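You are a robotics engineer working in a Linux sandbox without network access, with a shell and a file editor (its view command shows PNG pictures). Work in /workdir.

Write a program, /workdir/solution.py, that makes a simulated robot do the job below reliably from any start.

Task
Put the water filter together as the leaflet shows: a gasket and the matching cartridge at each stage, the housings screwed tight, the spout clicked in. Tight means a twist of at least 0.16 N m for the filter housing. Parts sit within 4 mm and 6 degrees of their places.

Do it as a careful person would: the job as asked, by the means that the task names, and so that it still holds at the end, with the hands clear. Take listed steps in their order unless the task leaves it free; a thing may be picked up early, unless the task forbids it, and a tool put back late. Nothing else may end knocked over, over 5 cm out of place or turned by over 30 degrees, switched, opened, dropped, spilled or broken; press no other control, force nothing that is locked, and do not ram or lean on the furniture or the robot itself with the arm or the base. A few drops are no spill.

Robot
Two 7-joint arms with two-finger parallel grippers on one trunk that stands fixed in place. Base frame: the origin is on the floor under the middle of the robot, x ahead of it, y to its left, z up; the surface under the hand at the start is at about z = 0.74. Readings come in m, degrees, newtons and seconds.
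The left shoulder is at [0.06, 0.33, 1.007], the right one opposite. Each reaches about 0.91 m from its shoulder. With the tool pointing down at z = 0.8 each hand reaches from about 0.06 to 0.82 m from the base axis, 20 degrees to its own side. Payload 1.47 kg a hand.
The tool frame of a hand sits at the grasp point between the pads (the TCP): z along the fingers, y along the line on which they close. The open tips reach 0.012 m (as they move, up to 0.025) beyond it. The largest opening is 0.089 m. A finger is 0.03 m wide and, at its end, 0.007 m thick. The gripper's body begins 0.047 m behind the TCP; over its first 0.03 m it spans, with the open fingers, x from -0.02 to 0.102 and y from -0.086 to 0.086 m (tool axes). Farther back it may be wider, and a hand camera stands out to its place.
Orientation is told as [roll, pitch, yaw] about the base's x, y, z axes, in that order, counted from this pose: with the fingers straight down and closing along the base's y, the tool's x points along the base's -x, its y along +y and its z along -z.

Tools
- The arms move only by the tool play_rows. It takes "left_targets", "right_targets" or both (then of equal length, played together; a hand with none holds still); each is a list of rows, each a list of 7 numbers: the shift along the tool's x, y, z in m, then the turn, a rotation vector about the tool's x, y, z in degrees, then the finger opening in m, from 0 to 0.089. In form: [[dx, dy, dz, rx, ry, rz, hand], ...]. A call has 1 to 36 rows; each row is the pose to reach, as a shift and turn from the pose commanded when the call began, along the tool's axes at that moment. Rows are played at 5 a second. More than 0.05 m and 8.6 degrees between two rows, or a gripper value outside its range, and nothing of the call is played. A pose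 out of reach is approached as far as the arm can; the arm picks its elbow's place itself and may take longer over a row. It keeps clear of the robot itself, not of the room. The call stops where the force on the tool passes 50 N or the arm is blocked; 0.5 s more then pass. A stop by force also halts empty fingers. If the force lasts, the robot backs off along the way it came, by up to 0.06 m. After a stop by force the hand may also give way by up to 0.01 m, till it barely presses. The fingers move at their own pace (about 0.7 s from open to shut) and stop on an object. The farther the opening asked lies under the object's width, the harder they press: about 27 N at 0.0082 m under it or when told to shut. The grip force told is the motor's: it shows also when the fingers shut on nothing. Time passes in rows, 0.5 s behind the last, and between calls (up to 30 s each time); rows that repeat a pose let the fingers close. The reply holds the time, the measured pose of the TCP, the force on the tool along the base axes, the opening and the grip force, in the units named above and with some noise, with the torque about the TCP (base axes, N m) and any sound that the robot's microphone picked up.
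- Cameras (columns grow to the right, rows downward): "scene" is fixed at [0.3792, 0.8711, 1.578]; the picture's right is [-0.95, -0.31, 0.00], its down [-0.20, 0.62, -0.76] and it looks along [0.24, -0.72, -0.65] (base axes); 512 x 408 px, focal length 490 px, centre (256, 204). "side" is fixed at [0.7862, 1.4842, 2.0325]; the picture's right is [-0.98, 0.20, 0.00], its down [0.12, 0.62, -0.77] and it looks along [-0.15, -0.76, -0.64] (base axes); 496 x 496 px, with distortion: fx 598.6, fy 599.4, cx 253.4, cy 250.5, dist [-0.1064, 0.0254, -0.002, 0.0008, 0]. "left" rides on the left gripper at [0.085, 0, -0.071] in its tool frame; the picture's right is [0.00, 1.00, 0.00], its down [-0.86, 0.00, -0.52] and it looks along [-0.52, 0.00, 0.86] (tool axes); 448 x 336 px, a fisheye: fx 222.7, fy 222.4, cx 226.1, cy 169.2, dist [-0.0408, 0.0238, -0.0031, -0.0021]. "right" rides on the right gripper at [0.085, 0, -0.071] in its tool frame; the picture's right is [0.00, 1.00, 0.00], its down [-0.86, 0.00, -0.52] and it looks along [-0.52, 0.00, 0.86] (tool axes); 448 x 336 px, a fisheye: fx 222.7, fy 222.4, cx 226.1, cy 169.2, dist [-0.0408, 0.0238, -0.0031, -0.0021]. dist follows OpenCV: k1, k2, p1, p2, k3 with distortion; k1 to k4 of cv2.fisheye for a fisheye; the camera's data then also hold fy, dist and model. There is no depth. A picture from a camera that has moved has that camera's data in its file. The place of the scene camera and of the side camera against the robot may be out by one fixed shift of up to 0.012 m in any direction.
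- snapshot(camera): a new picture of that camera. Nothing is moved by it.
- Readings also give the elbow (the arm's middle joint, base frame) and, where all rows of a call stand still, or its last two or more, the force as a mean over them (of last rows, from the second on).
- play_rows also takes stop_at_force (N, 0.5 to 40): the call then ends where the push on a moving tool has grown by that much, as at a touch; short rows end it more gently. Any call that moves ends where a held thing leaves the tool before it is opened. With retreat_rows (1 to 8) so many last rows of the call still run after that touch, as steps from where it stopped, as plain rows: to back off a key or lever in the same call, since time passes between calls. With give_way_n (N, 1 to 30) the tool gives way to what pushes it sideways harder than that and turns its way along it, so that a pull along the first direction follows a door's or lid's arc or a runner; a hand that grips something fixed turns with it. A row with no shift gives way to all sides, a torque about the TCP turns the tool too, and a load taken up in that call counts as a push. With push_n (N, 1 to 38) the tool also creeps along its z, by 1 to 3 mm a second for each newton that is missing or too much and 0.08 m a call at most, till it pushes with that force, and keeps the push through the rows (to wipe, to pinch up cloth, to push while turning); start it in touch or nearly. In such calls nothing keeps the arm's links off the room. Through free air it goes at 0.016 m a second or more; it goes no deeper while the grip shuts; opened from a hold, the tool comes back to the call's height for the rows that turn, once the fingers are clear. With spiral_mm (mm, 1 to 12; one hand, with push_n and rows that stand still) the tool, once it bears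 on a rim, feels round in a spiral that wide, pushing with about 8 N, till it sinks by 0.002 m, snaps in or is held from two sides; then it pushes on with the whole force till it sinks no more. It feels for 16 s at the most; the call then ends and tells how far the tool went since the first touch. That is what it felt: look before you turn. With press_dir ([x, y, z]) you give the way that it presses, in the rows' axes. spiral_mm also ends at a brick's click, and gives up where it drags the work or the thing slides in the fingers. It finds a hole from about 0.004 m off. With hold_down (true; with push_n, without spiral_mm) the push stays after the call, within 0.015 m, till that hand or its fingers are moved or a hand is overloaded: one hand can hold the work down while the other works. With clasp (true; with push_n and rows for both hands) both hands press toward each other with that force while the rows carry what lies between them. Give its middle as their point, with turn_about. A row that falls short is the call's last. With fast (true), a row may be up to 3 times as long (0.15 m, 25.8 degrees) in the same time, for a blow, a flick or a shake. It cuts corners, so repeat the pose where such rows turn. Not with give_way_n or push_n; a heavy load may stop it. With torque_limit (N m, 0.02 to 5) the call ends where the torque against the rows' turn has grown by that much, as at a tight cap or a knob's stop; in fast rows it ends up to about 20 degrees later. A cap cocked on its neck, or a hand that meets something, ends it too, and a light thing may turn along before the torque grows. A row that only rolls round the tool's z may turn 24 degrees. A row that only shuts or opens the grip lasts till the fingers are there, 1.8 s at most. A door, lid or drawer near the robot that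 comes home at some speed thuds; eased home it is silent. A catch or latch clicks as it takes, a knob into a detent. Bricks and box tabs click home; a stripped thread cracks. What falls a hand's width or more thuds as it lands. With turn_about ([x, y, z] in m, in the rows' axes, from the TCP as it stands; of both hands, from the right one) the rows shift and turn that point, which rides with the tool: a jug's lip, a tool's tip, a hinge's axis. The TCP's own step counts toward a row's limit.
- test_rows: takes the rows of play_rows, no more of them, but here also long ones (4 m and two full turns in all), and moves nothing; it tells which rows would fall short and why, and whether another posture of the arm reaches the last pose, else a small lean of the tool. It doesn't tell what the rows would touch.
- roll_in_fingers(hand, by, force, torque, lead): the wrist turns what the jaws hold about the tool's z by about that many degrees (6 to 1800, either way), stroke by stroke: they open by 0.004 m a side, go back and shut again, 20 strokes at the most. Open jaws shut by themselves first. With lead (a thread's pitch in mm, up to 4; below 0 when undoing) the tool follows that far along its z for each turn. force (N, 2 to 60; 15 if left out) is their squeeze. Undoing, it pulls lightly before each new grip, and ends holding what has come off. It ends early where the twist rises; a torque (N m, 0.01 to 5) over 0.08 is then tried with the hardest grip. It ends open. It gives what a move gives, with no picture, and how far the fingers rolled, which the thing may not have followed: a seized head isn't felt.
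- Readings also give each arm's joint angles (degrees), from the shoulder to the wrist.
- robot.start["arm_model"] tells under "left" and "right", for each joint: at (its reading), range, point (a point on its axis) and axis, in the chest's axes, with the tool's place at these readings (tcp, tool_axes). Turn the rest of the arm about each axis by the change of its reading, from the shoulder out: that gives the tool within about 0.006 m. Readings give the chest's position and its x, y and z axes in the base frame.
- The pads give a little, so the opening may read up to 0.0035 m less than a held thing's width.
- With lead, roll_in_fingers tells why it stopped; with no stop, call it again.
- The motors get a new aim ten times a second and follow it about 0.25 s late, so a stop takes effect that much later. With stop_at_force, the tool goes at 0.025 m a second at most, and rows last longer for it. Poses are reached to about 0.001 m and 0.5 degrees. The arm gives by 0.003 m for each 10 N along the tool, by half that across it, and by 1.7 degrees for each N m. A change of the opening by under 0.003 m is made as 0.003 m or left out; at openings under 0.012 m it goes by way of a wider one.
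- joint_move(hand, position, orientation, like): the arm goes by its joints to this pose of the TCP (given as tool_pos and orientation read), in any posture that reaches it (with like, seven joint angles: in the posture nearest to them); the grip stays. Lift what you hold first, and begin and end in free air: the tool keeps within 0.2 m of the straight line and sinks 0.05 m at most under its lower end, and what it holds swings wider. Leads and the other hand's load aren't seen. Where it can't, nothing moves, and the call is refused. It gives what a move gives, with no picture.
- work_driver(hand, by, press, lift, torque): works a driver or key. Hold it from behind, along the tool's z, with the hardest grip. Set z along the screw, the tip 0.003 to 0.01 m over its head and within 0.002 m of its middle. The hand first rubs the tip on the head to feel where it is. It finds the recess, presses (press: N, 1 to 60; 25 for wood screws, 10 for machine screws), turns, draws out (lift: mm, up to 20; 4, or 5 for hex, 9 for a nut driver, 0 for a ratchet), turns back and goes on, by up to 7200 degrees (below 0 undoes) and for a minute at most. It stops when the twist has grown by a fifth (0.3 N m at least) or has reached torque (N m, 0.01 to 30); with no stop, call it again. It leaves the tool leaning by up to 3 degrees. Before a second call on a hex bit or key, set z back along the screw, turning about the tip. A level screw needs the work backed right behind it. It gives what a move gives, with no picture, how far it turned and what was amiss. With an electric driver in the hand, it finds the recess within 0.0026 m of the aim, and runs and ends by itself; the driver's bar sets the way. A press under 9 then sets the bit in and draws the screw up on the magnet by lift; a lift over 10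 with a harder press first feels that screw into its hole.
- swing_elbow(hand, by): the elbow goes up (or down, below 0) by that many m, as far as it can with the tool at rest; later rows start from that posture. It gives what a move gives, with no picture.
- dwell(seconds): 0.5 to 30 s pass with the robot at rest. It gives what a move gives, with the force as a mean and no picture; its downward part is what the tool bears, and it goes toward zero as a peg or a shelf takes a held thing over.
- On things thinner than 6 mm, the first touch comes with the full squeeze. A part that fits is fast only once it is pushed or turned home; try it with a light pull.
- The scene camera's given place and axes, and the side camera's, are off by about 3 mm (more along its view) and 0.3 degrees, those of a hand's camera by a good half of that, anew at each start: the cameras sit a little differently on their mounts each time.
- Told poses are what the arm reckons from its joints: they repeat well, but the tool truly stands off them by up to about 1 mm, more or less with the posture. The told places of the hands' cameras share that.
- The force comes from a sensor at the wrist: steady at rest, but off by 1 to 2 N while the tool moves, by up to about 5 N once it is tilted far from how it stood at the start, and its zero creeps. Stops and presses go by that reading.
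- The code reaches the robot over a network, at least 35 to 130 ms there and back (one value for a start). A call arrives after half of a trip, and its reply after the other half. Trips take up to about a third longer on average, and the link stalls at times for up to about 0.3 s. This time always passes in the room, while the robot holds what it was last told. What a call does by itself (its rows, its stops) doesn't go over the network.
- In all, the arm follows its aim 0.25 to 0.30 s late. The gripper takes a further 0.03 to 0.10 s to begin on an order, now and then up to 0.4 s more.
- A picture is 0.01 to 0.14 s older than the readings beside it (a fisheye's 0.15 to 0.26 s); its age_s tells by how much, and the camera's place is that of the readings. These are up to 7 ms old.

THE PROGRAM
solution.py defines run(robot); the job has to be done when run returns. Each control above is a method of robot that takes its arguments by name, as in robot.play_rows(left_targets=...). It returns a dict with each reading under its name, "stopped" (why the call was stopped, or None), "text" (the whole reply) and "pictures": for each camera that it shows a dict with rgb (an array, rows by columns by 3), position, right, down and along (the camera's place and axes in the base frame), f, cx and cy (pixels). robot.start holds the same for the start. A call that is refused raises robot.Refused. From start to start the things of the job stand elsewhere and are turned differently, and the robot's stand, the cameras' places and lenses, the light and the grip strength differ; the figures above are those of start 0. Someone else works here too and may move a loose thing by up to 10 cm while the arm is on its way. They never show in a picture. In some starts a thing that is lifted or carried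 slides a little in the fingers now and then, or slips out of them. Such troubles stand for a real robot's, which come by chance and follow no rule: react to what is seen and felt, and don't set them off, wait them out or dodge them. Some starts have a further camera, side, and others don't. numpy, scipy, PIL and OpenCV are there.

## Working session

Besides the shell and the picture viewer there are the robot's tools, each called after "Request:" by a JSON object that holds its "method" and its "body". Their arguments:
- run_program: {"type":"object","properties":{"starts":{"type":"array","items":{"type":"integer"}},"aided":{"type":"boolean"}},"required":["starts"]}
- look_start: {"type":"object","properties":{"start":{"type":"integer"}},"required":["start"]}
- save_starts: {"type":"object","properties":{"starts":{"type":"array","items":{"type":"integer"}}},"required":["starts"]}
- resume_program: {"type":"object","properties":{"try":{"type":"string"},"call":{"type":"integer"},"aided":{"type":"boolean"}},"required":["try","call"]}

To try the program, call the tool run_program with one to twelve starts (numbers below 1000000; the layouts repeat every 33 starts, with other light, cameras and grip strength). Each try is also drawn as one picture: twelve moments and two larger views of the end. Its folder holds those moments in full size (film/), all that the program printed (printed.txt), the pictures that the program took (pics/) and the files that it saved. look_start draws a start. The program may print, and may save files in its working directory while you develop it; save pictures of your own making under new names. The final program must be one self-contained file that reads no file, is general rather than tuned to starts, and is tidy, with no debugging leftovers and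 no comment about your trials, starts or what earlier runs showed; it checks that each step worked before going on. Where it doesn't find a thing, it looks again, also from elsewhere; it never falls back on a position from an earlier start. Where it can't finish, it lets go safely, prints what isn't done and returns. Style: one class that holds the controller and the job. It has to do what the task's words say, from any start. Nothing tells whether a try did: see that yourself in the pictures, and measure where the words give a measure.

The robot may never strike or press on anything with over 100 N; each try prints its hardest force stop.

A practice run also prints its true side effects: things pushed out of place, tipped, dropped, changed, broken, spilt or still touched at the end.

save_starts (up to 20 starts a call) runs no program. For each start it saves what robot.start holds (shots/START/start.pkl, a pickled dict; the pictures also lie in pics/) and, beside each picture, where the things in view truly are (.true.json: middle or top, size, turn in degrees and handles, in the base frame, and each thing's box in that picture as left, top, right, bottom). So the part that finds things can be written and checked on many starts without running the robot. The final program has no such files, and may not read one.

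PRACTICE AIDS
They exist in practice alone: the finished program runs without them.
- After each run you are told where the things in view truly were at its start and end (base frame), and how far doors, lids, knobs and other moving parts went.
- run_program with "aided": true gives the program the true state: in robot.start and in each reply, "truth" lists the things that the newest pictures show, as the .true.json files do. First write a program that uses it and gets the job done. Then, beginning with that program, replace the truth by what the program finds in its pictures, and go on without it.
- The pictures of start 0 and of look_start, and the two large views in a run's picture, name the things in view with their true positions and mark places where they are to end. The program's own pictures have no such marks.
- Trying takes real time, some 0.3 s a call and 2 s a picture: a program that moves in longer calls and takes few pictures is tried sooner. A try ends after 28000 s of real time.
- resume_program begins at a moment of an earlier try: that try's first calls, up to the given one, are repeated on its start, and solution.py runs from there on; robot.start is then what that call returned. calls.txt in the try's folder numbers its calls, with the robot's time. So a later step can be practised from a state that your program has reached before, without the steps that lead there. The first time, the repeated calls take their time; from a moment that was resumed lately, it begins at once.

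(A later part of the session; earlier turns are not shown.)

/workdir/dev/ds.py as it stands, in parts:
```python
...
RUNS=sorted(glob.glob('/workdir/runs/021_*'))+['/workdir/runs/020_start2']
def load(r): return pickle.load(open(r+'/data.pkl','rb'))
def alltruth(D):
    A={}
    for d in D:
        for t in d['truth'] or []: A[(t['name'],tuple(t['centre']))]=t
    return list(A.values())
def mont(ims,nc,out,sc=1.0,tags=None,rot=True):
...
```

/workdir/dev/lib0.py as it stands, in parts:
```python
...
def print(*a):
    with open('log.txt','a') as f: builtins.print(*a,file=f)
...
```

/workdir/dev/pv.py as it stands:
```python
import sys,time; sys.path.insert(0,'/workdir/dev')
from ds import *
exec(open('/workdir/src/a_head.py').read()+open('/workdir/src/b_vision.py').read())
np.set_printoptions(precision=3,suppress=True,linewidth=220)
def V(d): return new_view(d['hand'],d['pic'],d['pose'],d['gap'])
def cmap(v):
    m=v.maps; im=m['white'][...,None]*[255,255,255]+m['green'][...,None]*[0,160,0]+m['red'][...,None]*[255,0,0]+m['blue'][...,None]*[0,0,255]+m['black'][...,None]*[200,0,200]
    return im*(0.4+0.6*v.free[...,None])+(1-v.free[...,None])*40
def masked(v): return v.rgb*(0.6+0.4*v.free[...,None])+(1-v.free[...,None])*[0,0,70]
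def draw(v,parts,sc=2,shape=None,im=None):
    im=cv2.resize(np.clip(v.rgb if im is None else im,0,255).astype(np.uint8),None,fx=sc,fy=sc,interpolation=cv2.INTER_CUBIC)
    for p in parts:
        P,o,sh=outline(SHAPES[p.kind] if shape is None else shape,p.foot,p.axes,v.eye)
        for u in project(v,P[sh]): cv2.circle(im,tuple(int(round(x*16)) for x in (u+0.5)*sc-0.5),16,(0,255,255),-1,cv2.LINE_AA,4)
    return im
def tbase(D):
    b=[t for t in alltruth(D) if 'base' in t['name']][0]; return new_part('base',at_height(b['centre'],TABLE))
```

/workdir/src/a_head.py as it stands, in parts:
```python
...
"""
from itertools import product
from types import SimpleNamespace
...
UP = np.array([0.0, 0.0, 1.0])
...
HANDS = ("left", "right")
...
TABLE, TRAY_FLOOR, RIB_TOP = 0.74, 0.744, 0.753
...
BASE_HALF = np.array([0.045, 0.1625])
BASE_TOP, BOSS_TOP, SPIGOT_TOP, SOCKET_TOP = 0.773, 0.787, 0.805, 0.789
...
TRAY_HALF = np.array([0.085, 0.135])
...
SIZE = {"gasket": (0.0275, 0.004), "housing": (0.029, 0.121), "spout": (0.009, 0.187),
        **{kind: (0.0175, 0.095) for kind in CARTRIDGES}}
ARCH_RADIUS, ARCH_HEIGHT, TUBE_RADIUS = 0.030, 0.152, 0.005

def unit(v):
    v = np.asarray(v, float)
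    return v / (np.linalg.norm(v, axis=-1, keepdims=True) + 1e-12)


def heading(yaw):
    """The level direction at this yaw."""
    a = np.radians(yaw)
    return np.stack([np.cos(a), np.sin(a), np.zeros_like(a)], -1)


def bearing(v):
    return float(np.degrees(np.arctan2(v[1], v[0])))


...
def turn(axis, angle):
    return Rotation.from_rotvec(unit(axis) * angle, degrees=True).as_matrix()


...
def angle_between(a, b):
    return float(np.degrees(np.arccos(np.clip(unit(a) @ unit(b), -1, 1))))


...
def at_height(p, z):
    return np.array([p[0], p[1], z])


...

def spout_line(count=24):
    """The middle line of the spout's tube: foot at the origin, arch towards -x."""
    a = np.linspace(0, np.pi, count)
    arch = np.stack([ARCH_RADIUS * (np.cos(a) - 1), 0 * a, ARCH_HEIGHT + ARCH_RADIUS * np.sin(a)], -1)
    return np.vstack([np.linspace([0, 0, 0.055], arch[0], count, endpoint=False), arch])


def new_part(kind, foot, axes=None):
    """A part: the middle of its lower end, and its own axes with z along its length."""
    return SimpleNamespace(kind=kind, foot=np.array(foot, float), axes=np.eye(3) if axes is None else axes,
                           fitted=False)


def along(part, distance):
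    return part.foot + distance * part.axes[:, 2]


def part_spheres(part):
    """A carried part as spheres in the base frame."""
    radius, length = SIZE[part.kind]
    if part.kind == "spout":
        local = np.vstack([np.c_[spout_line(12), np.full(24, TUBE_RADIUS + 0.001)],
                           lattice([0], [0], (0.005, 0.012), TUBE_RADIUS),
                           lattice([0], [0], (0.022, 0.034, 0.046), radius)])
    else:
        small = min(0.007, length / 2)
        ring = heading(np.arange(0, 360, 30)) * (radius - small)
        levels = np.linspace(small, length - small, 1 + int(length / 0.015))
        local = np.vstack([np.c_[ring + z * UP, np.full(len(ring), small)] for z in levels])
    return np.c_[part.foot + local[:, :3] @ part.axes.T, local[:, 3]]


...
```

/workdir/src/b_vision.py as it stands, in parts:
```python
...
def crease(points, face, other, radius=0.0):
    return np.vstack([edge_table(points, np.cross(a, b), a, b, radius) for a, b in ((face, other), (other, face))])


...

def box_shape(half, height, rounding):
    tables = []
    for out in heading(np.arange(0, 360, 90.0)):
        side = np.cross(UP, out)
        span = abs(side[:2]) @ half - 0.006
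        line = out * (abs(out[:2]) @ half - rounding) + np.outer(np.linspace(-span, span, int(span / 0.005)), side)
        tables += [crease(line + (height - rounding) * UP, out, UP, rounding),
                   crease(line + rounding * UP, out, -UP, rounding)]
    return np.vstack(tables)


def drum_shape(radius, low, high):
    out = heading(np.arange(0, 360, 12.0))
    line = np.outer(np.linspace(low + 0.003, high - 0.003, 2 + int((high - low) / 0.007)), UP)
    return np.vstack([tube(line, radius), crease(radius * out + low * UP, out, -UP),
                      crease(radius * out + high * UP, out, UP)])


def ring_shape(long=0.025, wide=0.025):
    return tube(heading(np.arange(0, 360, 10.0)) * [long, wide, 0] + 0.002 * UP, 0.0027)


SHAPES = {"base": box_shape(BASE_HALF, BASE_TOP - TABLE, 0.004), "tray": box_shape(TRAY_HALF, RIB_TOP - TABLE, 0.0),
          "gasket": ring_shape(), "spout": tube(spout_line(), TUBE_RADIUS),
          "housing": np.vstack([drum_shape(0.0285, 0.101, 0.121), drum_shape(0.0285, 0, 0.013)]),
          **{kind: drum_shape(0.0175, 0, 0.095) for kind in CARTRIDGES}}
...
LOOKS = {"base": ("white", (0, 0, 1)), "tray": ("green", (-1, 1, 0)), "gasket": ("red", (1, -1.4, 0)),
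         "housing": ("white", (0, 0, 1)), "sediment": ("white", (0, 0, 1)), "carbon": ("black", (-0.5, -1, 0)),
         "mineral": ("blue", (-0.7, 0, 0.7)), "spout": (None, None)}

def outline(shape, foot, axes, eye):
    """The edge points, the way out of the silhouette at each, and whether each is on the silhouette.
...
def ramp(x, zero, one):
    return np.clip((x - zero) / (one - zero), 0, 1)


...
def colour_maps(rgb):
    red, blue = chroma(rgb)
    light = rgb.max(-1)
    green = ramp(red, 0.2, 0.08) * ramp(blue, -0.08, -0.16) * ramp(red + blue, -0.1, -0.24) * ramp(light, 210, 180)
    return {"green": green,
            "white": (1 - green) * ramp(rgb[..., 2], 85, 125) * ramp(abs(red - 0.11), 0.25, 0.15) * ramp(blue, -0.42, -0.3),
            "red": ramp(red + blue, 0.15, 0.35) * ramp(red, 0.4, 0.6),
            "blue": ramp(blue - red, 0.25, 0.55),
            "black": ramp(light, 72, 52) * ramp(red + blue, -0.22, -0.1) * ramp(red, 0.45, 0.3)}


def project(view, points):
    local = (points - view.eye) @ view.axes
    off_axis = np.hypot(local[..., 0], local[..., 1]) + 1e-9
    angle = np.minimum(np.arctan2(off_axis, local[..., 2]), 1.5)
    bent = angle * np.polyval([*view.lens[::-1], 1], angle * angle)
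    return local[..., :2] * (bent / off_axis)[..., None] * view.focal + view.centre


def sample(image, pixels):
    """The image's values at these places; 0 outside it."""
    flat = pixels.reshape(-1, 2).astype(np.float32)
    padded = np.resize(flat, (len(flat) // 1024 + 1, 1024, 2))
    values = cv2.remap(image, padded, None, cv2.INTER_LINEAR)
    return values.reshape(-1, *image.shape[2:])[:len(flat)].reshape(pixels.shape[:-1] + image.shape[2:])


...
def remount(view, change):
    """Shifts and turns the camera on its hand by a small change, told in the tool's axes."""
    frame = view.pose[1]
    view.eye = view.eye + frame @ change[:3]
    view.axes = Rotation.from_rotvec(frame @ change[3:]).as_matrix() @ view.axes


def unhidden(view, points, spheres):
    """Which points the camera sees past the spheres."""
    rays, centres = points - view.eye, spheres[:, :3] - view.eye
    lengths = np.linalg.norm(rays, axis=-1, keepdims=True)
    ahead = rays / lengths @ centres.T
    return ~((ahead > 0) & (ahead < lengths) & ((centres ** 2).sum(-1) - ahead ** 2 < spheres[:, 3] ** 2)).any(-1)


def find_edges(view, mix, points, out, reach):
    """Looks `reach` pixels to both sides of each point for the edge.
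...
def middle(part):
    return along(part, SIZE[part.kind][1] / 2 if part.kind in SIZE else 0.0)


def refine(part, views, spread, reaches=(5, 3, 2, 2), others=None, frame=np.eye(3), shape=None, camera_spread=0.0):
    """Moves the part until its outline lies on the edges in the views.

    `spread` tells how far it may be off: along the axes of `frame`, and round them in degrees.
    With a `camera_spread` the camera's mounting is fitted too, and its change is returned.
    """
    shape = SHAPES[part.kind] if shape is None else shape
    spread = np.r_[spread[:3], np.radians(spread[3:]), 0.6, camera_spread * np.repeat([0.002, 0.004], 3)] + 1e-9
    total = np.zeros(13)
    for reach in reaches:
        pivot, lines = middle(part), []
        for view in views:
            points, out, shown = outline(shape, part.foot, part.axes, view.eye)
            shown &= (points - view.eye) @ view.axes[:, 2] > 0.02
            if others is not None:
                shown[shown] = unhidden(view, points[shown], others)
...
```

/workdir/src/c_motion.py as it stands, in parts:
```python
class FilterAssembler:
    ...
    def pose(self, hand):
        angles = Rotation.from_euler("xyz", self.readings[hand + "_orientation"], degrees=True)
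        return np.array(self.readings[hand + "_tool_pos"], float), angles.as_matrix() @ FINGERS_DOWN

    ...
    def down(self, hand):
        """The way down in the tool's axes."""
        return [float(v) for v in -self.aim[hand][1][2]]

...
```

```bash
cd /workdir; python - <<'E'
s=open('src/b_vision.py').read()
old=s[s.index("def box_shape"):s.index("def drum_shape")]
s=s.replace(old,'''def frame_shape(half, z, face, rounding=0.0):
    """The four level edges of a box's top or bottom face."""
    tables = []
    for out in heading(np.arange(0, 360, 90.0)):
        side = np.cross(UP, out)
        span = abs(side[:2]) @ half - 0.006
        line = out * (abs(out[:2]) @ half - rounding) + np.outer(np.linspace(-span, span, int(span / 0.005)), side)
        tables.append(crease(line + z * UP - rounding * face, out, face, rounding))
    return np.vstack(tables)


''')
old=s[s.index('SHAPES = {'):s.index('          "gasket": ring_shape()')]
s=s.replace(old,'''SHAPES = {"base": frame_shape(BASE_HALF, BASE_TOP - TABLE, UP, 0.004),
          "tray": np.vstack([frame_shape(TRAY_HALF, RIB_TOP - TABLE, UP), frame_shape(TRAY_HALF, 0, -UP)]),
''')
s=s.replace('"spout": (None, None)','"spout": ("chrome", None)')
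s=s.replace('''    return {"green": green,
''','''    smooth = cv2.GaussianBlur(rgb, (0, 0), 0.8)
    detail = np.linalg.norm(cv2.morphologyEx(smooth, cv2.MORPH_GRADIENT, np.ones((3, 3))), axis=-1)
    return {"green": green, "chrome": ramp(cv2.GaussianBlur(detail, (0, 0), 1.2), 14, 36),
''')
s=s.replace("np.radians(spread[3:]), 0.6,","np.radians(spread[3:]), 0.3,")
s+='''

def contrast(part, views, others=None, shape=None):
    """How much the part's colour fills its outline and ends there (0 to 1), and the share of the outline in sight."""
    gains, weights = [], []
    for view in views:
        points, out, shown = outline(SHAPES[part.kind] if shape is None else shape, part.foot, part.axes, view.eye)
        points, out = points[shown], out[shown]
        inner, outer = project(view, points - 0.0025 * out), project(view, points + 0.005 * out)
        colour = view.maps[LOOKS[part.kind][0]]
        gains.append(sample(colour, inner) - sample(colour, outer))
        weights.append(sample(view.free, inner) * sample(view.free, outer)
                       * (1 if others is None else unhidden(view, points, others)))
    gains, weights = np.concatenate(gains), np.concatenate(weights)
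    return float(gains @ weights / (weights.sum() + 1)), float(weights.sum() / (len(weights) + 1))


def resting_poses(kind):
    """The ways in which a thing can rest on the table or in a tray: (height of its foot, axes)."""
    yaws = [turn(UP, yaw) for yaw in np.arange(0, 360, 7.5)]
    if kind in ("base", "tray"):
        return [(TABLE, turn(UP, yaw)) for yaw in np.arange(-48, 49, 3) * (1 if kind == "base" else 1.9)]
    if kind == "gasket":
        return [(z, np.eye(3)) for z in (RIB_TOP, TRAY_FLOOR - 0.002)]
    if kind == "spout":
        return [(z, yaw @ axes) for yaw in yaws for z, axes in (
            (TRAY_FLOOR - 0.001, turn([0, -1, 0], 2)), (TABLE + 0.008, turn([1, 0, 0], 90)), (TABLE + 0.008, turn([1, 0, 0], -90)))]
    lying = [(TRAY_FLOOR - 0.001 + SIZE[kind][0], yaw @ turn([0, -1, 0], 90)) for yaw in yaws]
    return [(TRAY_FLOOR - 0.001, np.eye(3))] + lying[:48 if kind == "housing" else 24]


def guesses(kind, views, low, high, step=0.004):
    """Resting poses between two corners of the table, from the one that fits the views best on down."""
    xs, ys = (np.arange(a - 0.14, b + 0.14, step) for a, b in zip(low, high))
    grid = np.stack([*np.meshgrid(xs, ys, indexing="ij"), np.zeros((len(xs), len(ys)))], -1)
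    eye = np.mean([view.eye for view in views], 0) - at_height((np.array(low) + high) / 2, 0)

    @cache
    def plane(level):
        pixels = [project(view, grid + level * step * UP) for view in views]
        free = [sample(view.free, p) for view, p in zip(views, pixels)]
        seen = sum(sample(view.maps[LOOKS[kind][0]], p) * f for view, p, f in zip(views, pixels, free))
        return seen / np.maximum(sum(free), min(2, len(views)))

    found = []
    for z, axes in resting_poses(kind):
        centre = at_height(middle(new_part(kind, z * UP, axes)), 0)
        points, out, shown = outline(SHAPES[kind], z * UP - centre, axes, eye)
        score = np.zeros(grid.shape[:2], np.float32)
        for depth, sign in ((-0.003, 1), (0.007, -1)):
            for i, j, level in ((points + depth * out)[shown] / step).round().astype(int):
                score += sign * np.roll(plane(level), (-i, -j), (0, 1))
        score *= ((grid[..., :2] >= low) & (grid[..., :2] <= high)).all(-1) / shown.sum()
        peaks = (score == cv2.dilate(score, np.ones((7, 7)))) & (score > 0.1)
        found += [(s, new_part(kind, p + z * UP - centre, axes)) for s, p in zip(score[peaks], grid[peaks])]
    return sorted(found, key=lambda entry: -entry[0])
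'''
open('src/b_vision.py','w').write(s)
s=open('src/a_head.py').read()
s=s.replace("from itertools","from functools import cache\nfrom itertools")
open('src/a_head.py','w').write(s)
E
cat >> dev/pv.py <<'E'
def tparts(D):
    out=[]
    for t in alltruth(D):
        n=t['name']; c=np.array(t['centre'],float)
        k=next((k for k in list(SIZE)+['tray','base'] if k in n),None)
        if k is None: continue
        if k=='spout': p=new_part(k,at_height(c,t['foot_top_z'][0])+0.031*heading(t['yaw']+90),turn(UP,t['yaw']+90)@turn([0,-1,0],2))
        elif k in('tray','base'): p=new_part(k,at_height(c,TABLE),turn(UP,t['yaw']+90))
        else: p=new_part(k,c-UP*SIZE[k][1]/2)
        p.tilt=t['tilt']; out.append(p)
    return out
def calviews(D):
    vs=[V(d) for d in D]
    for v,d in zip(vs,D): v.tag=d['tag']
    for h in HANDS:
        b=tbase(D); c=[v for v in vs if v.hand==h and v.tag in('cal','find')]
        m=refine(b,c,(.01,.01,.0007,.2,.2,3),reaches=(8,5,3,2,2),camera_spread=1)
        for v in vs:
            if v.hand==h and v.tag not in('cal','find'): remount(v,m)
    return vs
def ptilt(p): return angle_between(p.axes[:,2],UP)
E
cat > dev/t3.py <<'E'
from pv import *
kinds=sys.argv[1].split(',')
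for r in RUNS:
    D=load(r); vs=calviews(D); TP=tparts(D); by=tbase(D).foot[1]
    for kind in kinds:
      for h,sg in (('left',1),('right',-1)):
        if kind!='tray' and (h=='right')!=(kind in('housing','spout','base')): continue
        views=[v for v in vs if v.hand==h and v.tag in (('find',) if kind=='base' else ('over',))]
        lo,hi=((.5,-.25),(.8,.25)) if kind=='base' else ((.47,by+sg*.35-.22),(.84,by+sg*.35+.22))
        t=time.process_time(); G=guesses(kind,views,lo,hi); t=time.process_time()-t
        out=[];kept=[]
        for s,p in G:
            if any(np.linalg.norm(middle(p)-middle(q))<.03 for q in kept): continue
            kept.append(p); T=[q for q in TP if q.kind==kind]; e=min(np.linalg.norm(middle(p)-middle(q)) for q in T)
            out.append('%.2f(%d,%d)'%(s,e*1000,ptilt(p)))
            if len(kept)>(4 if kind in('gasket','housing') else 2): break
        print(r[-7:],kind[:4],'%.1fs'%t,*out)
E
cd dev; python t3.py housing,spout | sort -k2,2 -s; python t3.py base,tray,gasket,sediment,carbon,mineral | sort -k2,2 -s | awk 'NR%3==0'
```

```text
start10 hous 0.4s 0.45(1,0) 0.42(1,0) 0.40(3,0) 0.29(173,0) 0.26(139,89)
start13 hous 0.5s 0.57(1,0) 0.56(2,89) 0.54(1,89) 0.44(106,89) 0.34(104,89)
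start14 hous 0.4s 0.40(2,0) 0.32(2,0) 0.31(7,0) 0.28(154,0) 0.26(89,89)
start17 hous 0.4s 0.52(1,0) 0.44(1,0) 0.36(6,0) 0.27(123,89) 0.25(182,0)
start18 hous 0.4s 0.58(4,89) 0.40(103,89) 0.36(1,0) 0.34(3,0) 0.26(181,89)
start28 hous 0.4s 0.47(0,89) 0.46(3,89) 0.44(3,0) 0.36(106,89) 0.35(104,89)
_start3 hous 0.4s 0.49(1,89) 0.33(3,0) 0.31(1,0) 0.31(101,89) 0.31(134,89)
start30 hous 0.4s 0.51(3,89) 0.44(4,89) 0.42(2,0) 0.34(102,89) 0.30(106,89)
start31 hous 0.4s 0.60(1,89) 0.52(2,0) 0.43(2,0) 0.39(104,89) 0.30(105,89)
_start4 hous 0.4s 0.49(1,0) 0.46(4,89) 0.39(1,0) 0.36(105,89) 0.30(121,89)
_start5 hous 0.4s 0.56(4,89) 0.47(2,0) 0.46(1,0) 0.42(103,89) 0.28(186,89)
_start8 hous 0.4s 0.45(2,0) 0.30(2,0) 0.29(171,0) 0.28(2,0) 0.27(104,89)
_start2 hous 0.7s 0.44(1,89) 0.37(2,0) 0.33(3,0) 0.31(39,89) 0.26(153,89)
start10 spou 1.2s 0.65(328,89) 0.63(349,89) 0.62(132,89)
start13 spou 1.1s 0.58(300,2) 0.55(93,89) 0.55(174,89)
start14 spou 1.1s 0.68(130,89) 0.61(290,2) 0.60(93,89)
start17 spou 1.1s 0.65(130,89) 0.61(94,89) 0.59(155,89)
start18 spou 1.1s 0.67(269,2) 0.66(95,89) 0.61(294,89)
start28 spou 1.1s 0.58(263,2) 0.58(94,89) 0.58(131,89)
_start3 spou 1.1s 0.65(257,2) 0.57(313,89) 0.57(289,89)
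start30 spou 1.1s 0.65(236,2) 0.64(94,89) 0.59(228,89)
start31 spou 1.1s 0.64(95,89) 0.61(131,89) 0.59(138,89)
_start4 spou 1.2s 0.59(93,89) 0.57(213,89) 0.53(111,89)
_start5 spou 1.2s 0.68(284,2) 0.62(132,89) 0.59(205,89)
_start8 spou 1.1s 0.67(314,89) 0.65(284,2) 0.65(337,89)
_start2 spou 2.4s 0.65(93,89) 0.64(135,89) 0.63(128,89)
start14 base 0.1s 1.00(2,0) 0.65(30,0) 0.50(86,0)
start28 base 0.1s 1.00(2,0) 0.67(30,0) 0.60(78,0)
start31 base 0.1s 1.00(2,0) 0.51(74,0) 0.50(86,0)
_start8 base 0.1s 1.00(2,0) 0.65(42,0) 0.49(82,0)
start13 carb 0.3s 0.69(3,0) 0.35(44,89) 0.34(46,89)
start18 carb 0.2s 0.69(1,0) 0.37(44,89) 0.33(48,89)
start30 carb 0.3s 0.80(4,0) 0.41(49,89) 0.37(48,89)
_start5 carb 0.3s 0.70(1,0) 0.37(48,89) 0.34(46,89)
start10 gask 0.1s 0.96(2,0) 0.90(2,0) 0.87(2,0) 0.25(46,0) 0.25(46,0)
start17 gask 0.1s 0.96(2,0) 0.95(2,0) 0.90(2,0) 0.24(45,0) 0.24(43,0)
_start3 gask 0.1s 0.98(0,0) 0.95(1,0) 0.92(2,0) 0.26(44,0) 0.26(44,0)
_start4 gask 0.1s 0.93(2,0) 0.92(2,0) 0.89(2,0) 0.26(45,0) 0.25(44,0)
_start2 gask 0.1s 0.90(3,0) 0.87(4,0) 0.81(1,0) 0.24(45,0) 0.22(44,0)
start14 mine 0.2s 1.00(3,0) 0.54(47,89) 0.36(46,89)
start28 mine 0.3s 0.90(3,0) 0.47(45,89) 0.30(44,89)
start31 mine 0.3s 0.99(3,0) 0.56(46,89) 0.44(46,89)
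_start8 mine 0.3s 1.00(1,0) 0.53(43,89) 0.29(43,89)
start13 sedi 0.3s 0.68(1,0) 0.53(184,89) 0.35(44,89)
start18 sedi 0.3s 0.61(1,0) 0.52(240,89) 0.30(43,89)
start30 sedi 0.3s 0.84(3,0) 0.54(247,89) 0.45(44,89)
_start5 sedi 0.3s 0.67(2,0) 0.53(208,89) 0.33(43,89)
start10 tray 0.2s 0.61(2,0) 0.36(76,0) 0.35(36,0)
start13 tray 0.2s 0.43(3,0) 0.34(56,0) 0.30(56,0)
start17 tray 0.2s 0.56(5,0) 0.40(67,0) 0.36(67,0)
start18 tray 0.2s 0.49(2,0) 0.36(50,0) 0.35(68,0)
_start3 tray 0.2s 0.68(0,0) 0.39(52,0) 0.37(68,0)
start30 tray 0.2s 0.53(1,0) 0.35(67,0) 0.32(54,0)
_start4 tray 0.2s 0.63(4,0) 0.38(66,0) 0.34(66,0)
_start5 tray 0.3s 0.70(0,0) 0.38(68,0) 0.37(64,0)
_start2 tray 0.2s 0.61(4,0) 0.37(66,0) 0.33(67,0)
```

```bash
cd /workdir; python - <<'E'
s=open('src/b_vision.py').read()
s=s.replace('''    return {"green": green, "chrome": ramp(cv2.GaussianBlur(detail, (0, 0), 1.2), 14, 36),
''','''    plain = np.maximum(green, ramp(red - blue, 0.55, 0.8))
    return {"green": green, "chrome": ramp(cv2.GaussianBlur(detail * (1 - plain), (0, 0), 1.2), 6, 24),
''')
open('src/b_vision.py','w').write(s)
E
cd dev; sed -i 's/(.47,by+sg\*.35-.22),(.84,by+sg\*.35+.22)/(.47,by+sg*.35-.19),(.84,by+sg*.35+.19)/' t3.py; python t3.py spout; python - <<'E'
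from pv import *
ims=[]
for r,i in (('30',1),('30',2),('30',3),('30',4),('8',1),('8',2),('8',3),('8',5)):
    D=load(f'/workdir/runs/021_start{r}'); v=V(D[i]); ims+=[v.maps['chrome']*255]
mont(ims,4,'/workdir/view/v1.png')
E
```

```text
start10 spou 1.1s 0.52(131,89) 0.50(160,89) 0.48(194,89)
start13 spou 1.0s 0.42(182,89) 0.42(190,89) 0.39(279,2)
start14 spou 1.0s 0.56(128,89) 0.52(148,89) 0.49(153,89)
start17 spou 1.0s 0.57(154,89) 0.56(111,89) 0.53(109,89)
start18 spou 1.1s 0.51(145,89) 0.49(109,89) 0.46(110,89)
start28 spou 1.1s 0.44(242,2) 0.41(143,89) 0.37(191,89)
_start3 spou 1.1s 0.45(240,2) 0.43(192,89) 0.42(111,89)
start30 spou 1.1s 0.46(220,2) 0.41(199,89) 0.37(190,89)
start31 spou 1.1s 0.53(109,89) 0.48(111,89) 0.47(136,89)
_start4 spou 1.1s 0.53(112,89) 0.50(109,89) 0.49(144,89)
_start5 spou 1.1s 0.47(268,2) 0.40(145,89) 0.40(196,89)
_start8 spou 1.1s 0.53(128,89) 0.51(271,2) 0.51(158,89)
_start2 spou 1.1s 0.53(154,89) 0.44(206,89) 0.43(201,89)
```

View /workdir/view/v1.png

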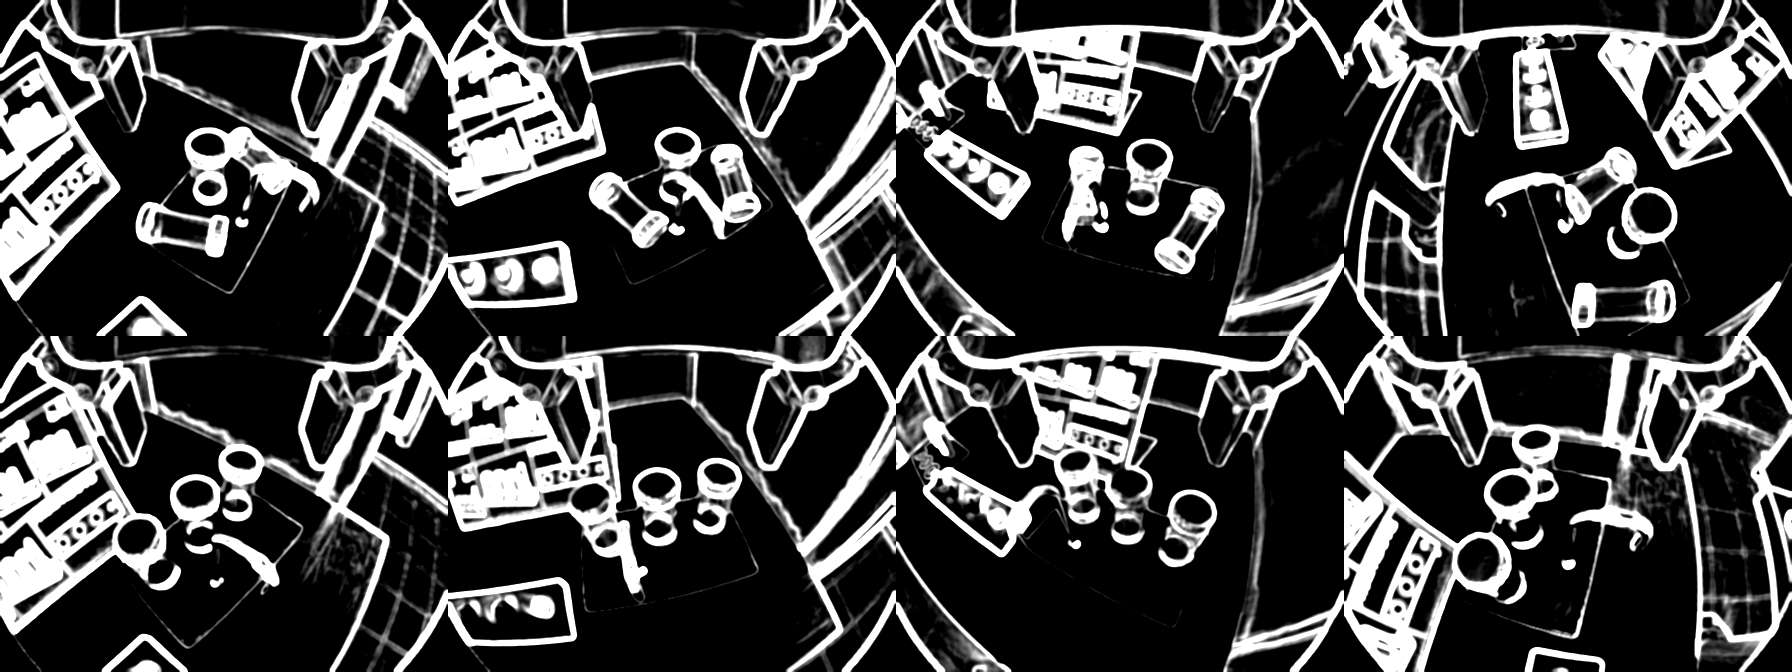

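```bash
cd /workdir; cat >> src/b_vision.py <<'E'


def support(part, views, others=None):
    """The share of the outline in sight that has an edge right on it."""
    hits = []
    for view in views:
        points, out, shown = outline(SHAPES[part.kind], part.foot, part.axes, view.eye)
        shown &= sample(view.free, project(view, points)) > 0.99
        if others is not None:
            shown &= unhidden(view, points, others)
        if shown.any():
            _, offset, trust = find_edges(view, LOOKS[part.kind][1], points[shown], out[shown], 2)
            hits.extend(trust * (abs(offset) < 1))
    return float(np.sum(hits) / (len(hits) + 1))
E
cat > dev/t4.py <<'E'
from pv import *
import copy
ims=[]
for r in RUNS:
    D=load(r); vs=calviews(D); TP=tparts(D); by=tbase(D).foot[1]
    ov=[v for v in vs if v.hand=='right' and v.tag=='over']; sv=[v for v in vs if v.tag=='spout']
    tray=guesses('tray',ov,(.47,by-.54),(.84,by-.16))[0][1]; refine(tray,ov,(.005,.005,.0005,.1,.1,3))
    tt=[p for p in TP if p.kind=='tray' and p.foot[1]<by][0]; ts=[p for p in TP if p.kind=='spout'][0]
    s=f"{r[-7:]} tray {(tray.foot-tt.foot)[:2]*1000} {bearing(tray.axes[:,0])-bearing(tt.axes[:,0]):.1f} "
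    for views in (ov,sv):
        sp=new_part('spout',tray.foot+tray.axes@[-.050,.044,.003],tray.axes@turn([0,-1,0],2))
        s0=support(sp,views); refine(sp,views,(.002,.002,.0005,1,1,3),reaches=(3,2,2))
        top=lambda p:p.foot+p.axes@[-.012,0,.18]
        s+=f"| {s0:.2f}>{support(sp,views):.2f} top {((top(sp)-top(ts))*1000).round(1)} foot {((sp.foot-ts.foot)*1000).round(1)[:2]} {bearing(sp.axes[:,0])-bearing(ts.axes[:,0]):.1f} "
        F=[]
        for d in ([.02,0,0],[0,.02,0],[0,-.02,0],[-.03,.03,0]):
            q=new_part('spout',sp.foot+d,sp.axes); refine(q,views,(.002,.002,.0005,1,1,3),reaches=(3,2,2)); F.append(support(q,views))
        s+=f"false {max(F):.2f} "
    print(s)
    if r[-2:] in('30','t8'):
        for v in sv:
            u=project(v,along(sp,.15)).astype(int)*4; ims.append(draw(v,[sp],4)[max(u[1]-280,0):u[1]+280,max(u[0]-300,0):u[0]+300])
mont(ims,3,'/workdir/view/v1.png')
E
cd dev; python t4.py
```

```text
start10 tray [0.621 0.278] 0.3 | 0.43>0.55 top [0.4 0.3 0.4] foot [-0.7  0.8] -0.7 false 0.30 | 0.59>0.65 top [0.4 0.3 0.4] foot [-1.1  0.3] 0.7 false 0.33 
start13 tray [0.668 0.081] 0.2 | 0.50>0.59 top [ 0.7 -1.   0.2] foot [ 0.2 -0.2] -0.3 false 0.36 | 0.45>0.66 top [ 0.8 -0.5  0. ] foot [-0.  -0.6] 0.3 false 0.37 
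start14 tray [ 0.593 -0.765] 0.3 | 0.44>0.52 top [ 1.3 -0.2  0.3] foot [-0.2  0.5] 0.7 false 0.31 | 0.55>0.61 top [ 1.1 -0.4  0.3] foot [-0.4 -0.2] -0.3 false 0.30 
start17 tray [ 1.058 -0.131] 0.2 | 0.49>0.58 top [1.3 0.4 0. ] foot [0.5 0.6] -0.1 false 0.30 | 0.53>0.60 top [ 0.7  0.2 -0.1] foot [1.2 0.7] 0.2 false 0.29 
start18 tray [-0.638 -0.648] 0.2 | 0.45>0.60 top [ 0.9 -1.5 -0.1] foot [ 1.  -1.1] -0.3 false 0.29 | 0.44>0.63 top [0.8 0.1 0.2] foot [-0.9  0.3] -1.1 false 0.31 
start28 tray [ 0.065 -1.279] -0.0 | 0.47>0.53 top [ 1.5 -1.   0.6] foot [-1.   0.3] -0.9 false 0.26 | 0.45>0.55 top [ 1.  -0.3  0.4] foot [-0.7  0. ] -0.2 false 0.29 
_start3 tray [1.453 1.598] -0.1 | 0.39>0.41 top [2.5 1.5 0.6] foot [-2.5  0.3] 0.4 false 0.29 | 0.39>0.56 top [0.8 0.4 0. ] foot [-0.   0.6] 0.5 false 0.30 
start30 tray [-0.71  -0.227] -0.0 | 0.41>0.53 top [0.8 0.3 0.1] foot [-0.7  1.1] -0.7 false 0.29 | 0.37>0.57 top [1.1 0.3 0.1] foot [0.1 0.6] 0.1 false 0.30 
start31 tray [ 0.334 -0.402] -0.4 | 0.44>0.55 top [ 0.8 -0.4 -0. ] foot [ 0.4 -0.8] -1.4 false 0.36 | 0.51>0.65 top [ 0.6 -1.2  0.1] foot [-0.4 -0.2] -1.3 false 0.35 
_start4 tray [ 0.957 -1.66 ] -0.2 | 0.44>0.56 top [ 2.7 -1.5  0.3] foot [ 0.7 -1.9] 0.5 false 0.23 | 0.49>0.66 top [ 2.1 -1.9  0.4] foot [ 1.  -1.6] 0.4 false 0.28 
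_start5 tray [0.284 0.744] -0.3 | 0.45>0.45 top [0.8 0.1 0.4] foot [-1.1  1. ] -1.1 false 0.30 | 0.52>0.63 top [0.2 0.4 0.2] foot [-0.3 -0.3] -0.3 false 0.32 
_start8 tray [-0.225  1.579] -0.1 | 0.38>0.46 top [0.2 0.9 0. ] foot [0.8 1.8] -0.4 false 0.30 | 0.49>0.59 top [ 0.2  0.9 -0.1] foot [-0.8  0.3] 0.3 false 0.27 
_start2 tray [0.286 0.394] -0.1 | 0.50>0.62 top [ 0.7 -0.   0.3] foot [-0.6 -0.9] 0.0 false 0.25 | 0.53>0.73 top [1.  0.1 0.1] foot [0.2 0.4] -0.0 false 0.32 
```

View /workdir/view/v1.png

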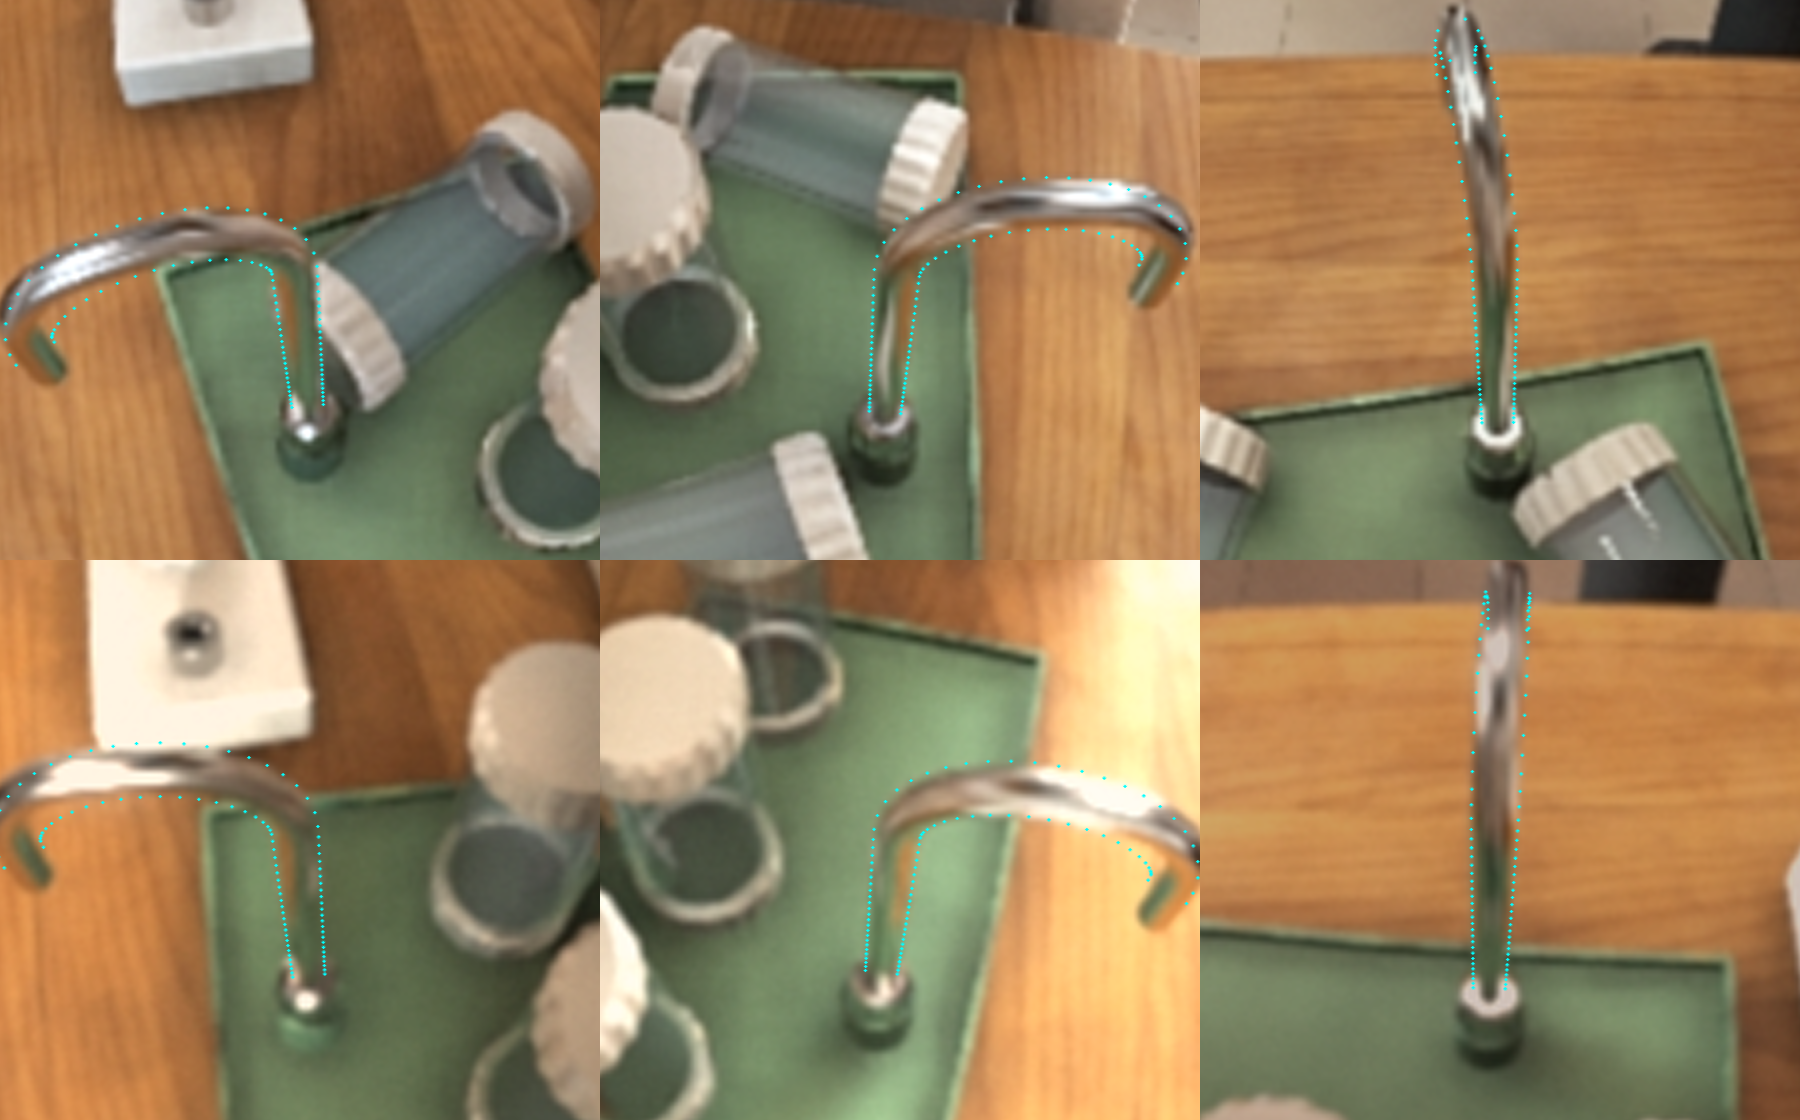

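```bash
cd /workdir; python - <<'E'
s=open('src/a_head.py').read()
old=s[s.index("def spout_line"):s.index("def new_part")]
s=s.replace(old,'''def spout_line(count=20):
    """The middle line of the spout's tube: foot at the origin, arch towards -x."""
    a = np.linspace(0, np.pi, count)
    arch = np.stack([ARCH_RADIUS * (np.cos(a) - 1), 0 * a, ARCH_HEIGHT + ARCH_RADIUS * np.sin(a)], -1)
    return np.vstack([np.linspace([0, 0, 0.055], arch[0], count, endpoint=False), arch,
                      np.linspace(arch[-1], arch[-1] - 0.016 * UP, count // 4 + 1)[1:]])


''').replace("0.030, 0.152, 0.005","0.030, 0.152, 0.0046")
s=s.replace("np.c_[spout_line(12), np.full(24, TUBE_RADIUS + 0.001)]","np.c_[spout_line(12), np.full(27, TUBE_RADIUS + 0.001)]")
open('src/a_head.py','w').write(s)
E
cd dev; python t4.py | cut -c1-200 | head -6; cat > t5.py <<'E'
from pv import *
kinds=sys.argv[1].split(',')
def core(p):
    r,L=SIZE[p.kind]; return np.array([along(p,t) for t in np.linspace(min(r,L/2),L-min(r,L/2),6)])
ST={}
for r in RUNS:
    D=load(r); vs=calviews(D); TP=tparts(D); by=tbase(D).foot[1]
    for kind in kinds:
        h,sg=('right',-1) if kind=='housing' else ('left',1)
        views=[v for v in vs if v.hand==h and v.tag=='over']
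        G=guesses(kind,views,(.47,by+sg*.35-.19),(.84,by+sg*.35+.19)); C=[]
        for s,p in G:
            if any(np.linalg.norm(middle(p)-middle(q))<.015 and angle_between(p.axes[:,2],q.axes[:,2])<20 for _,q in C): continue
            refine(p,views,(.005,.005,.003,*((4,4,6) if ptilt(p)>45 else (1,1,1)))); C.append((contrast(p,views)[0],p))
            if len(C)>=(12 if kind=='housing' else 5): break
        C.sort(key=lambda c:-c[0]); kept=[]; out=[]
        for c,p in C:
            T=[q for q in TP if q.kind==kind]; q=min(T,key=lambda q:np.linalg.norm(middle(p)-middle(q))); e=(middle(p)-middle(q))*1000
            ov=any(np.linalg.norm(core(p)[:,None]-core(k),axis=-1).min()<1.7*SIZE[kind][0] for k in kept)
            if ov:
                if np.linalg.norm(e)<12 and min(angle_between(p.axes[:,2],k.axes[:,2]) for k in kept if np.linalg.norm(middle(k)-middle(p))<.03)>100: out.append('[rev %.2f/%.2f]'%(c,support(p,views)))
                continue
            kept.append(p); out.append('%.2f/%.2f(%s,%d)'%(c,support(p,views),'%.1f'%np.linalg.norm(e),ptilt(p)))
            if np.linalg.norm(e)<8:
                ST.setdefault((kind,ptilt(p)>45,'over'),[]).append(np.r_[e,p.dbg[0]])
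                hv=[v for v in vs if v.tag=='hover '+kind and np.linalg.norm((v.pose[0]-middle(p))[:2])<.02]
                if hv:
                    p2=new_part(kind,p.foot,p.axes); refine(p2,hv,(.005,.005,.0007,*((1,1,6) if ptilt(p)>45 else (.5,.5,.5)))); ST.setdefault((kind,ptilt(p)>45,'hover'),[]).append(np.r_[(middle(p2)-middle(q))*1000,p2.dbg[0],contrast(p2,hv),support(p2,hv)])
            if len(kept)>len(T): break
        if len(sys.argv)>2: print(r[-7:],kind[:4],*out)
for k,v in ST.items(): v=np.array(v); print(k,len(v),v.mean(0).round(2),v.std(0).round(2),v.min(0)[4:].round(2))
E
python t5.py housing 1; python t5.py gasket,sediment,carbon,mineral
```

```text
start10 tray [0.621 0.278] 0.3 | 0.49>0.59 top [0.6 0.4 0.2] foot [-0.8  1.1] -0.8 false 0.29 | 0.67>0.79 top [0.3 0.3 0.5] foot [-1.1  0.5] 0.7 false 0.33 
start13 tray [0.668 0.081] 0.2 | 0.49>0.67 top [ 0.7 -0.7  0.2] foot [ 0.1 -0.7] -0.0 false 0.35 | 0.49>0.75 top [ 0.6 -0.4  0. ] foot [-0.1 -0.9] 0.6 false 0.42 
start14 tray [ 0.593 -0.765] 0.3 | 0.49>0.65 top [ 1.4 -0.2  0.2] foot [-0.2  0.6] 0.6 false 0.35 | 0.60>0.70 top [ 0.9 -0.3  0.2] foot [-0.3 -0.7] -0.0 false 0.26 
start17 tray [ 1.058 -0.131] 0.2 | 0.55>0.65 top [ 1.2  0.5 -0. ] foot [0.5 0.4] 0.2 false 0.29 | 0.62>0.74 top [ 0.9  0.1 -0.1] foot [1.3 0.6] -0.1 false 0.31 
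start18 tray [-0.638 -0.648] 0.2 | 0.42>0.67 top [ 0.8 -1.2 -0.2] foot [ 1.1 -1.4] -0.3 false 0.33 | 0.38>0.72 top [0.7 0.3 0.1] foot [-0.6  0. ] -0.7 false 0.29 
start28 tray [ 0.065 -1.279] -0.0 | 0.46>0.59 top [ 1.1 -0.8  0.6] foot [-0.8  0.5] -1.0 false 0.30 | 0.45>0.66 top [ 0.5 -0.4  0.2] foot [0.  0.1] -0.1 false 0.27 
start10 hous 0.48/0.51(1.4,0) 0.45/0.49(2.0,1) 0.37/0.51(2.0,0) 0.25/0.20(86.3,90)
start13 hous 0.65/0.62(2.4,93) [rev 0.65/0.71] 0.60/0.65(2.2,1) 0.59/0.63(4.2,93) [rev 0.58/0.68] [rev 0.44/0.30] [rev 0.42/0.35]
start14 hous 0.44/0.52(3.5,0) 0.29/0.51(2.1,0) 0.27/0.51(2.0,0) 0.22/0.25(95.2,87)
start17 hous 0.56/0.55(2.5,0) 0.46/0.57(2.7,1) 0.38/0.52(2.8,0) 0.20/0.22(111.0,89)
start18 hous 0.56/0.68(2.5,91) [rev 0.54/0.70] [rev 0.46/0.34] 0.39/0.53(3.4,1) 0.36/0.53(3.5,0) [rev 0.30/0.38]
start28 hous 0.54/0.68(1.2,92) [rev 0.53/0.59] 0.51/0.60(2.0,92) [rev 0.43/0.53] 0.41/0.54(2.4,1)
_start3 hous 0.53/0.61(2.2,91) [rev 0.43/0.46] 0.34/0.47(2.3,0) 0.34/0.45(2.1,0) 0.29/0.23(139.1,88)
start30 hous 0.52/0.67(3.1,92) 0.51/0.65(1.9,93) [rev 0.50/0.65] [rev 0.49/0.64] 0.47/0.52(2.6,1)
start31 hous 0.69/0.76(2.4,91) [rev 0.66/0.67] 0.56/0.51(3.5,1) 0.50/0.54(1.2,0)
_start4 hous 0.51/0.56(4.5,1) 0.51/0.62(3.9,92) [rev 0.48/0.61] 0.41/0.56(2.6,1) 0.29/0.31(117.3,90)
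_start5 hous 0.58/0.70(0.8,92) [rev 0.55/0.67] 0.49/0.53(1.2,0) 0.47/0.55(0.7,1)
_start8 hous 0.47/0.52(1.8,0) 0.33/0.50(1.5,0) 0.30/0.48(3.9,1) 0.27/0.20(112.1,88)
_start2 hous 0.42/0.49(1.6,0) 0.42/0.56(2.7,93) 0.36/0.51(2.0,0) [rev 0.36/0.51] 0.19/0.20(88.4,87)
('housing', False, 'over') 27 [ 1.57 -0.31 -0.59 -0.14] [0.98 0.99 1.25 0.13] []
('housing', False, 'hover') 27 [ 1.22  0.62 -0.65 -0.04  0.56  0.99  0.49] [1.2  0.7  1.3  0.06 0.08 0.   0.06] [0.33 0.99 0.37]
('housing', True, 'over') 12 [ 0.4  -0.7  -1.69  0.01] [1.15 0.97 1.   0.1 ] []
('housing', True, 'hover') 12 [ 0.31  0.16 -1.7   0.03  0.63  0.99  0.62] [1.68 0.84 0.98 0.09 0.07 0.   0.09] [0.52 0.99 0.39]
('gasket', False, 'over') 39 [-0.15 -0.28  0.58  0.43] [0.79 0.81 0.94 0.05] []
('gasket', False, 'hover') 39 [-0.49 -0.36  0.94  0.26  0.99  0.99  0.74] [1.41 0.74 0.89 0.11 0.   0.   0.12] [0.99 0.99 0.44]
('sediment', False, 'over') 13 [ 0.17 -0.75  1.21  0.42] [1.11 0.92 1.01 0.07] []
('sediment', False, 'hover') 13 [ 0.1  -0.51  1.47  0.32  0.92  0.98  0.48] [1.02 0.99 0.99 0.08 0.08 0.   0.14] [0.72 0.98 0.11]
('carbon', False, 'over') 13 [-0.17 -0.16  0.46  0.32] [1.07 0.72 1.09 0.07] []
('carbon', False, 'hover') 13 [ 0.08 -0.16  0.76  0.38  0.92  0.98  0.51] [1.15 0.83 1.08 0.12 0.07 0.   0.13] [0.73 0.98 0.3 ]
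('mineral', False, 'over') 13 [ 0.14 -0.57  0.53  0.37] [0.86 0.97 0.96 0.04] []
('mineral', False, 'hover') 13 [ 0.13 -0.38  0.94  0.46  0.98  0.98  0.44] [0.9  0.68 0.9  0.06 0.   0.   0.1 ] [0.98 0.98 0.26]
```

```bash
cd /workdir/dev; cat > t6.py <<'E'
from pv import *
R={}
for r in RUNS:
    D=load(r); vs=calviews(D); TP=tparts(D)
    for p in TP:
        if p.kind not in SIZE or p.kind=='spout': continue
        h='right' if p.kind=='housing' else 'left'
        views=[v for v in vs if v.hand==h and (v.tag in('over','spout') or v.tag.startswith('hover'))]
        if p.tilt>45:
            continue
        refine(p,views,(.001,.001,.0001,.1,.1,.1))
        oth=np.vstack([part_spheres(q) for q in TP if q is not p and q.kind in SIZE and q.tilt<45 and np.linalg.norm(q.foot-p.foot)<.3] or [np.zeros((1,4))])
        for v in views:
            if np.linalg.norm(v.eye-middle(p))>.36: continue
            P,o,sh=outline(SHAPES[p.kind],p.foot,p.axes,v.eye); sh&=unhidden(v,P,oth); S=SHAPES[p.kind][sh]
            if not sh.any(): continue
            sz,off,tr=find_edges(v,LOOKS[p.kind][1],P[sh],o[sh],3)
            rad=unit(at_height(P[sh]-p.foot,0))
            for s_,z_,f_,t_,o_,ra in zip(S,sz,off,tr,o[sh],rad):
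                if t_<.5: continue
                if p.kind=='gasket': key=(p.kind,'outer' if o_@ra>0 else 'inner',round(o_[2]*2)/2)
                else: key=(p.kind,'side%d'%(s_[2]>.06) if s_[12]>0 else 'rim %.3f'%s_[2],0 if s_[12]>0 else round(abs(o_[2])*3)/3)
                R.setdefault(key,[]).append((f_*z_*1000,f_))
for k in sorted(R):
    a=np.array(R[k])
    if len(a)>80: print(k[0],k[1],'%.1f'%k[2],len(a),'mm %.2f px %.2f mad %.2f'%(*np.median(a,0),np.median(abs(a[:,1]-np.median(a[:,1])))))
E
python t6.py; python - <<'E'
from pv import *
D=load('../runs/021_start30'); vs=calviews(D); TP=tparts(D); ims=[]
for i,k in ((8,'housing'),(5,'housing'),(20,'sediment'),(22,'carbon'),(24,'mineral'),(19,'gasket')):
    v=vs[i]; p=min((q for q in TP if q.kind==k and q.tilt<45),key=lambda q:np.linalg.norm((q.foot-v.pose[0])[:2]))
    refine(p,[v],(.002,.002,.0001,.1,.1,.1)); u=(project(v,along(p,SIZE[k][1]*.65))*4).astype(int); ims.append(draw(v,[p],4)[max(u[1]-270,0):u[1]+270,max(u[0]-300,0):u[0]+300])
mont(ims,3,'/workdir/view/v1.png')
E
```

```text
Traceback (most recent call last):
  File "/workdir/dev/t6.py", line 18, in <module>
    rad=unit(at_height(P[sh]-p.foot,0))
             ~~~~~~~~~^^^^^^^^^^^^^^^^
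  File "<string>", line 80, in at_height
ValueError: setting an array element with a sequence. The requested array has an inhomogeneous shape after 1 dimensions. The detected shape was (3,) + inhomogeneous part.
```

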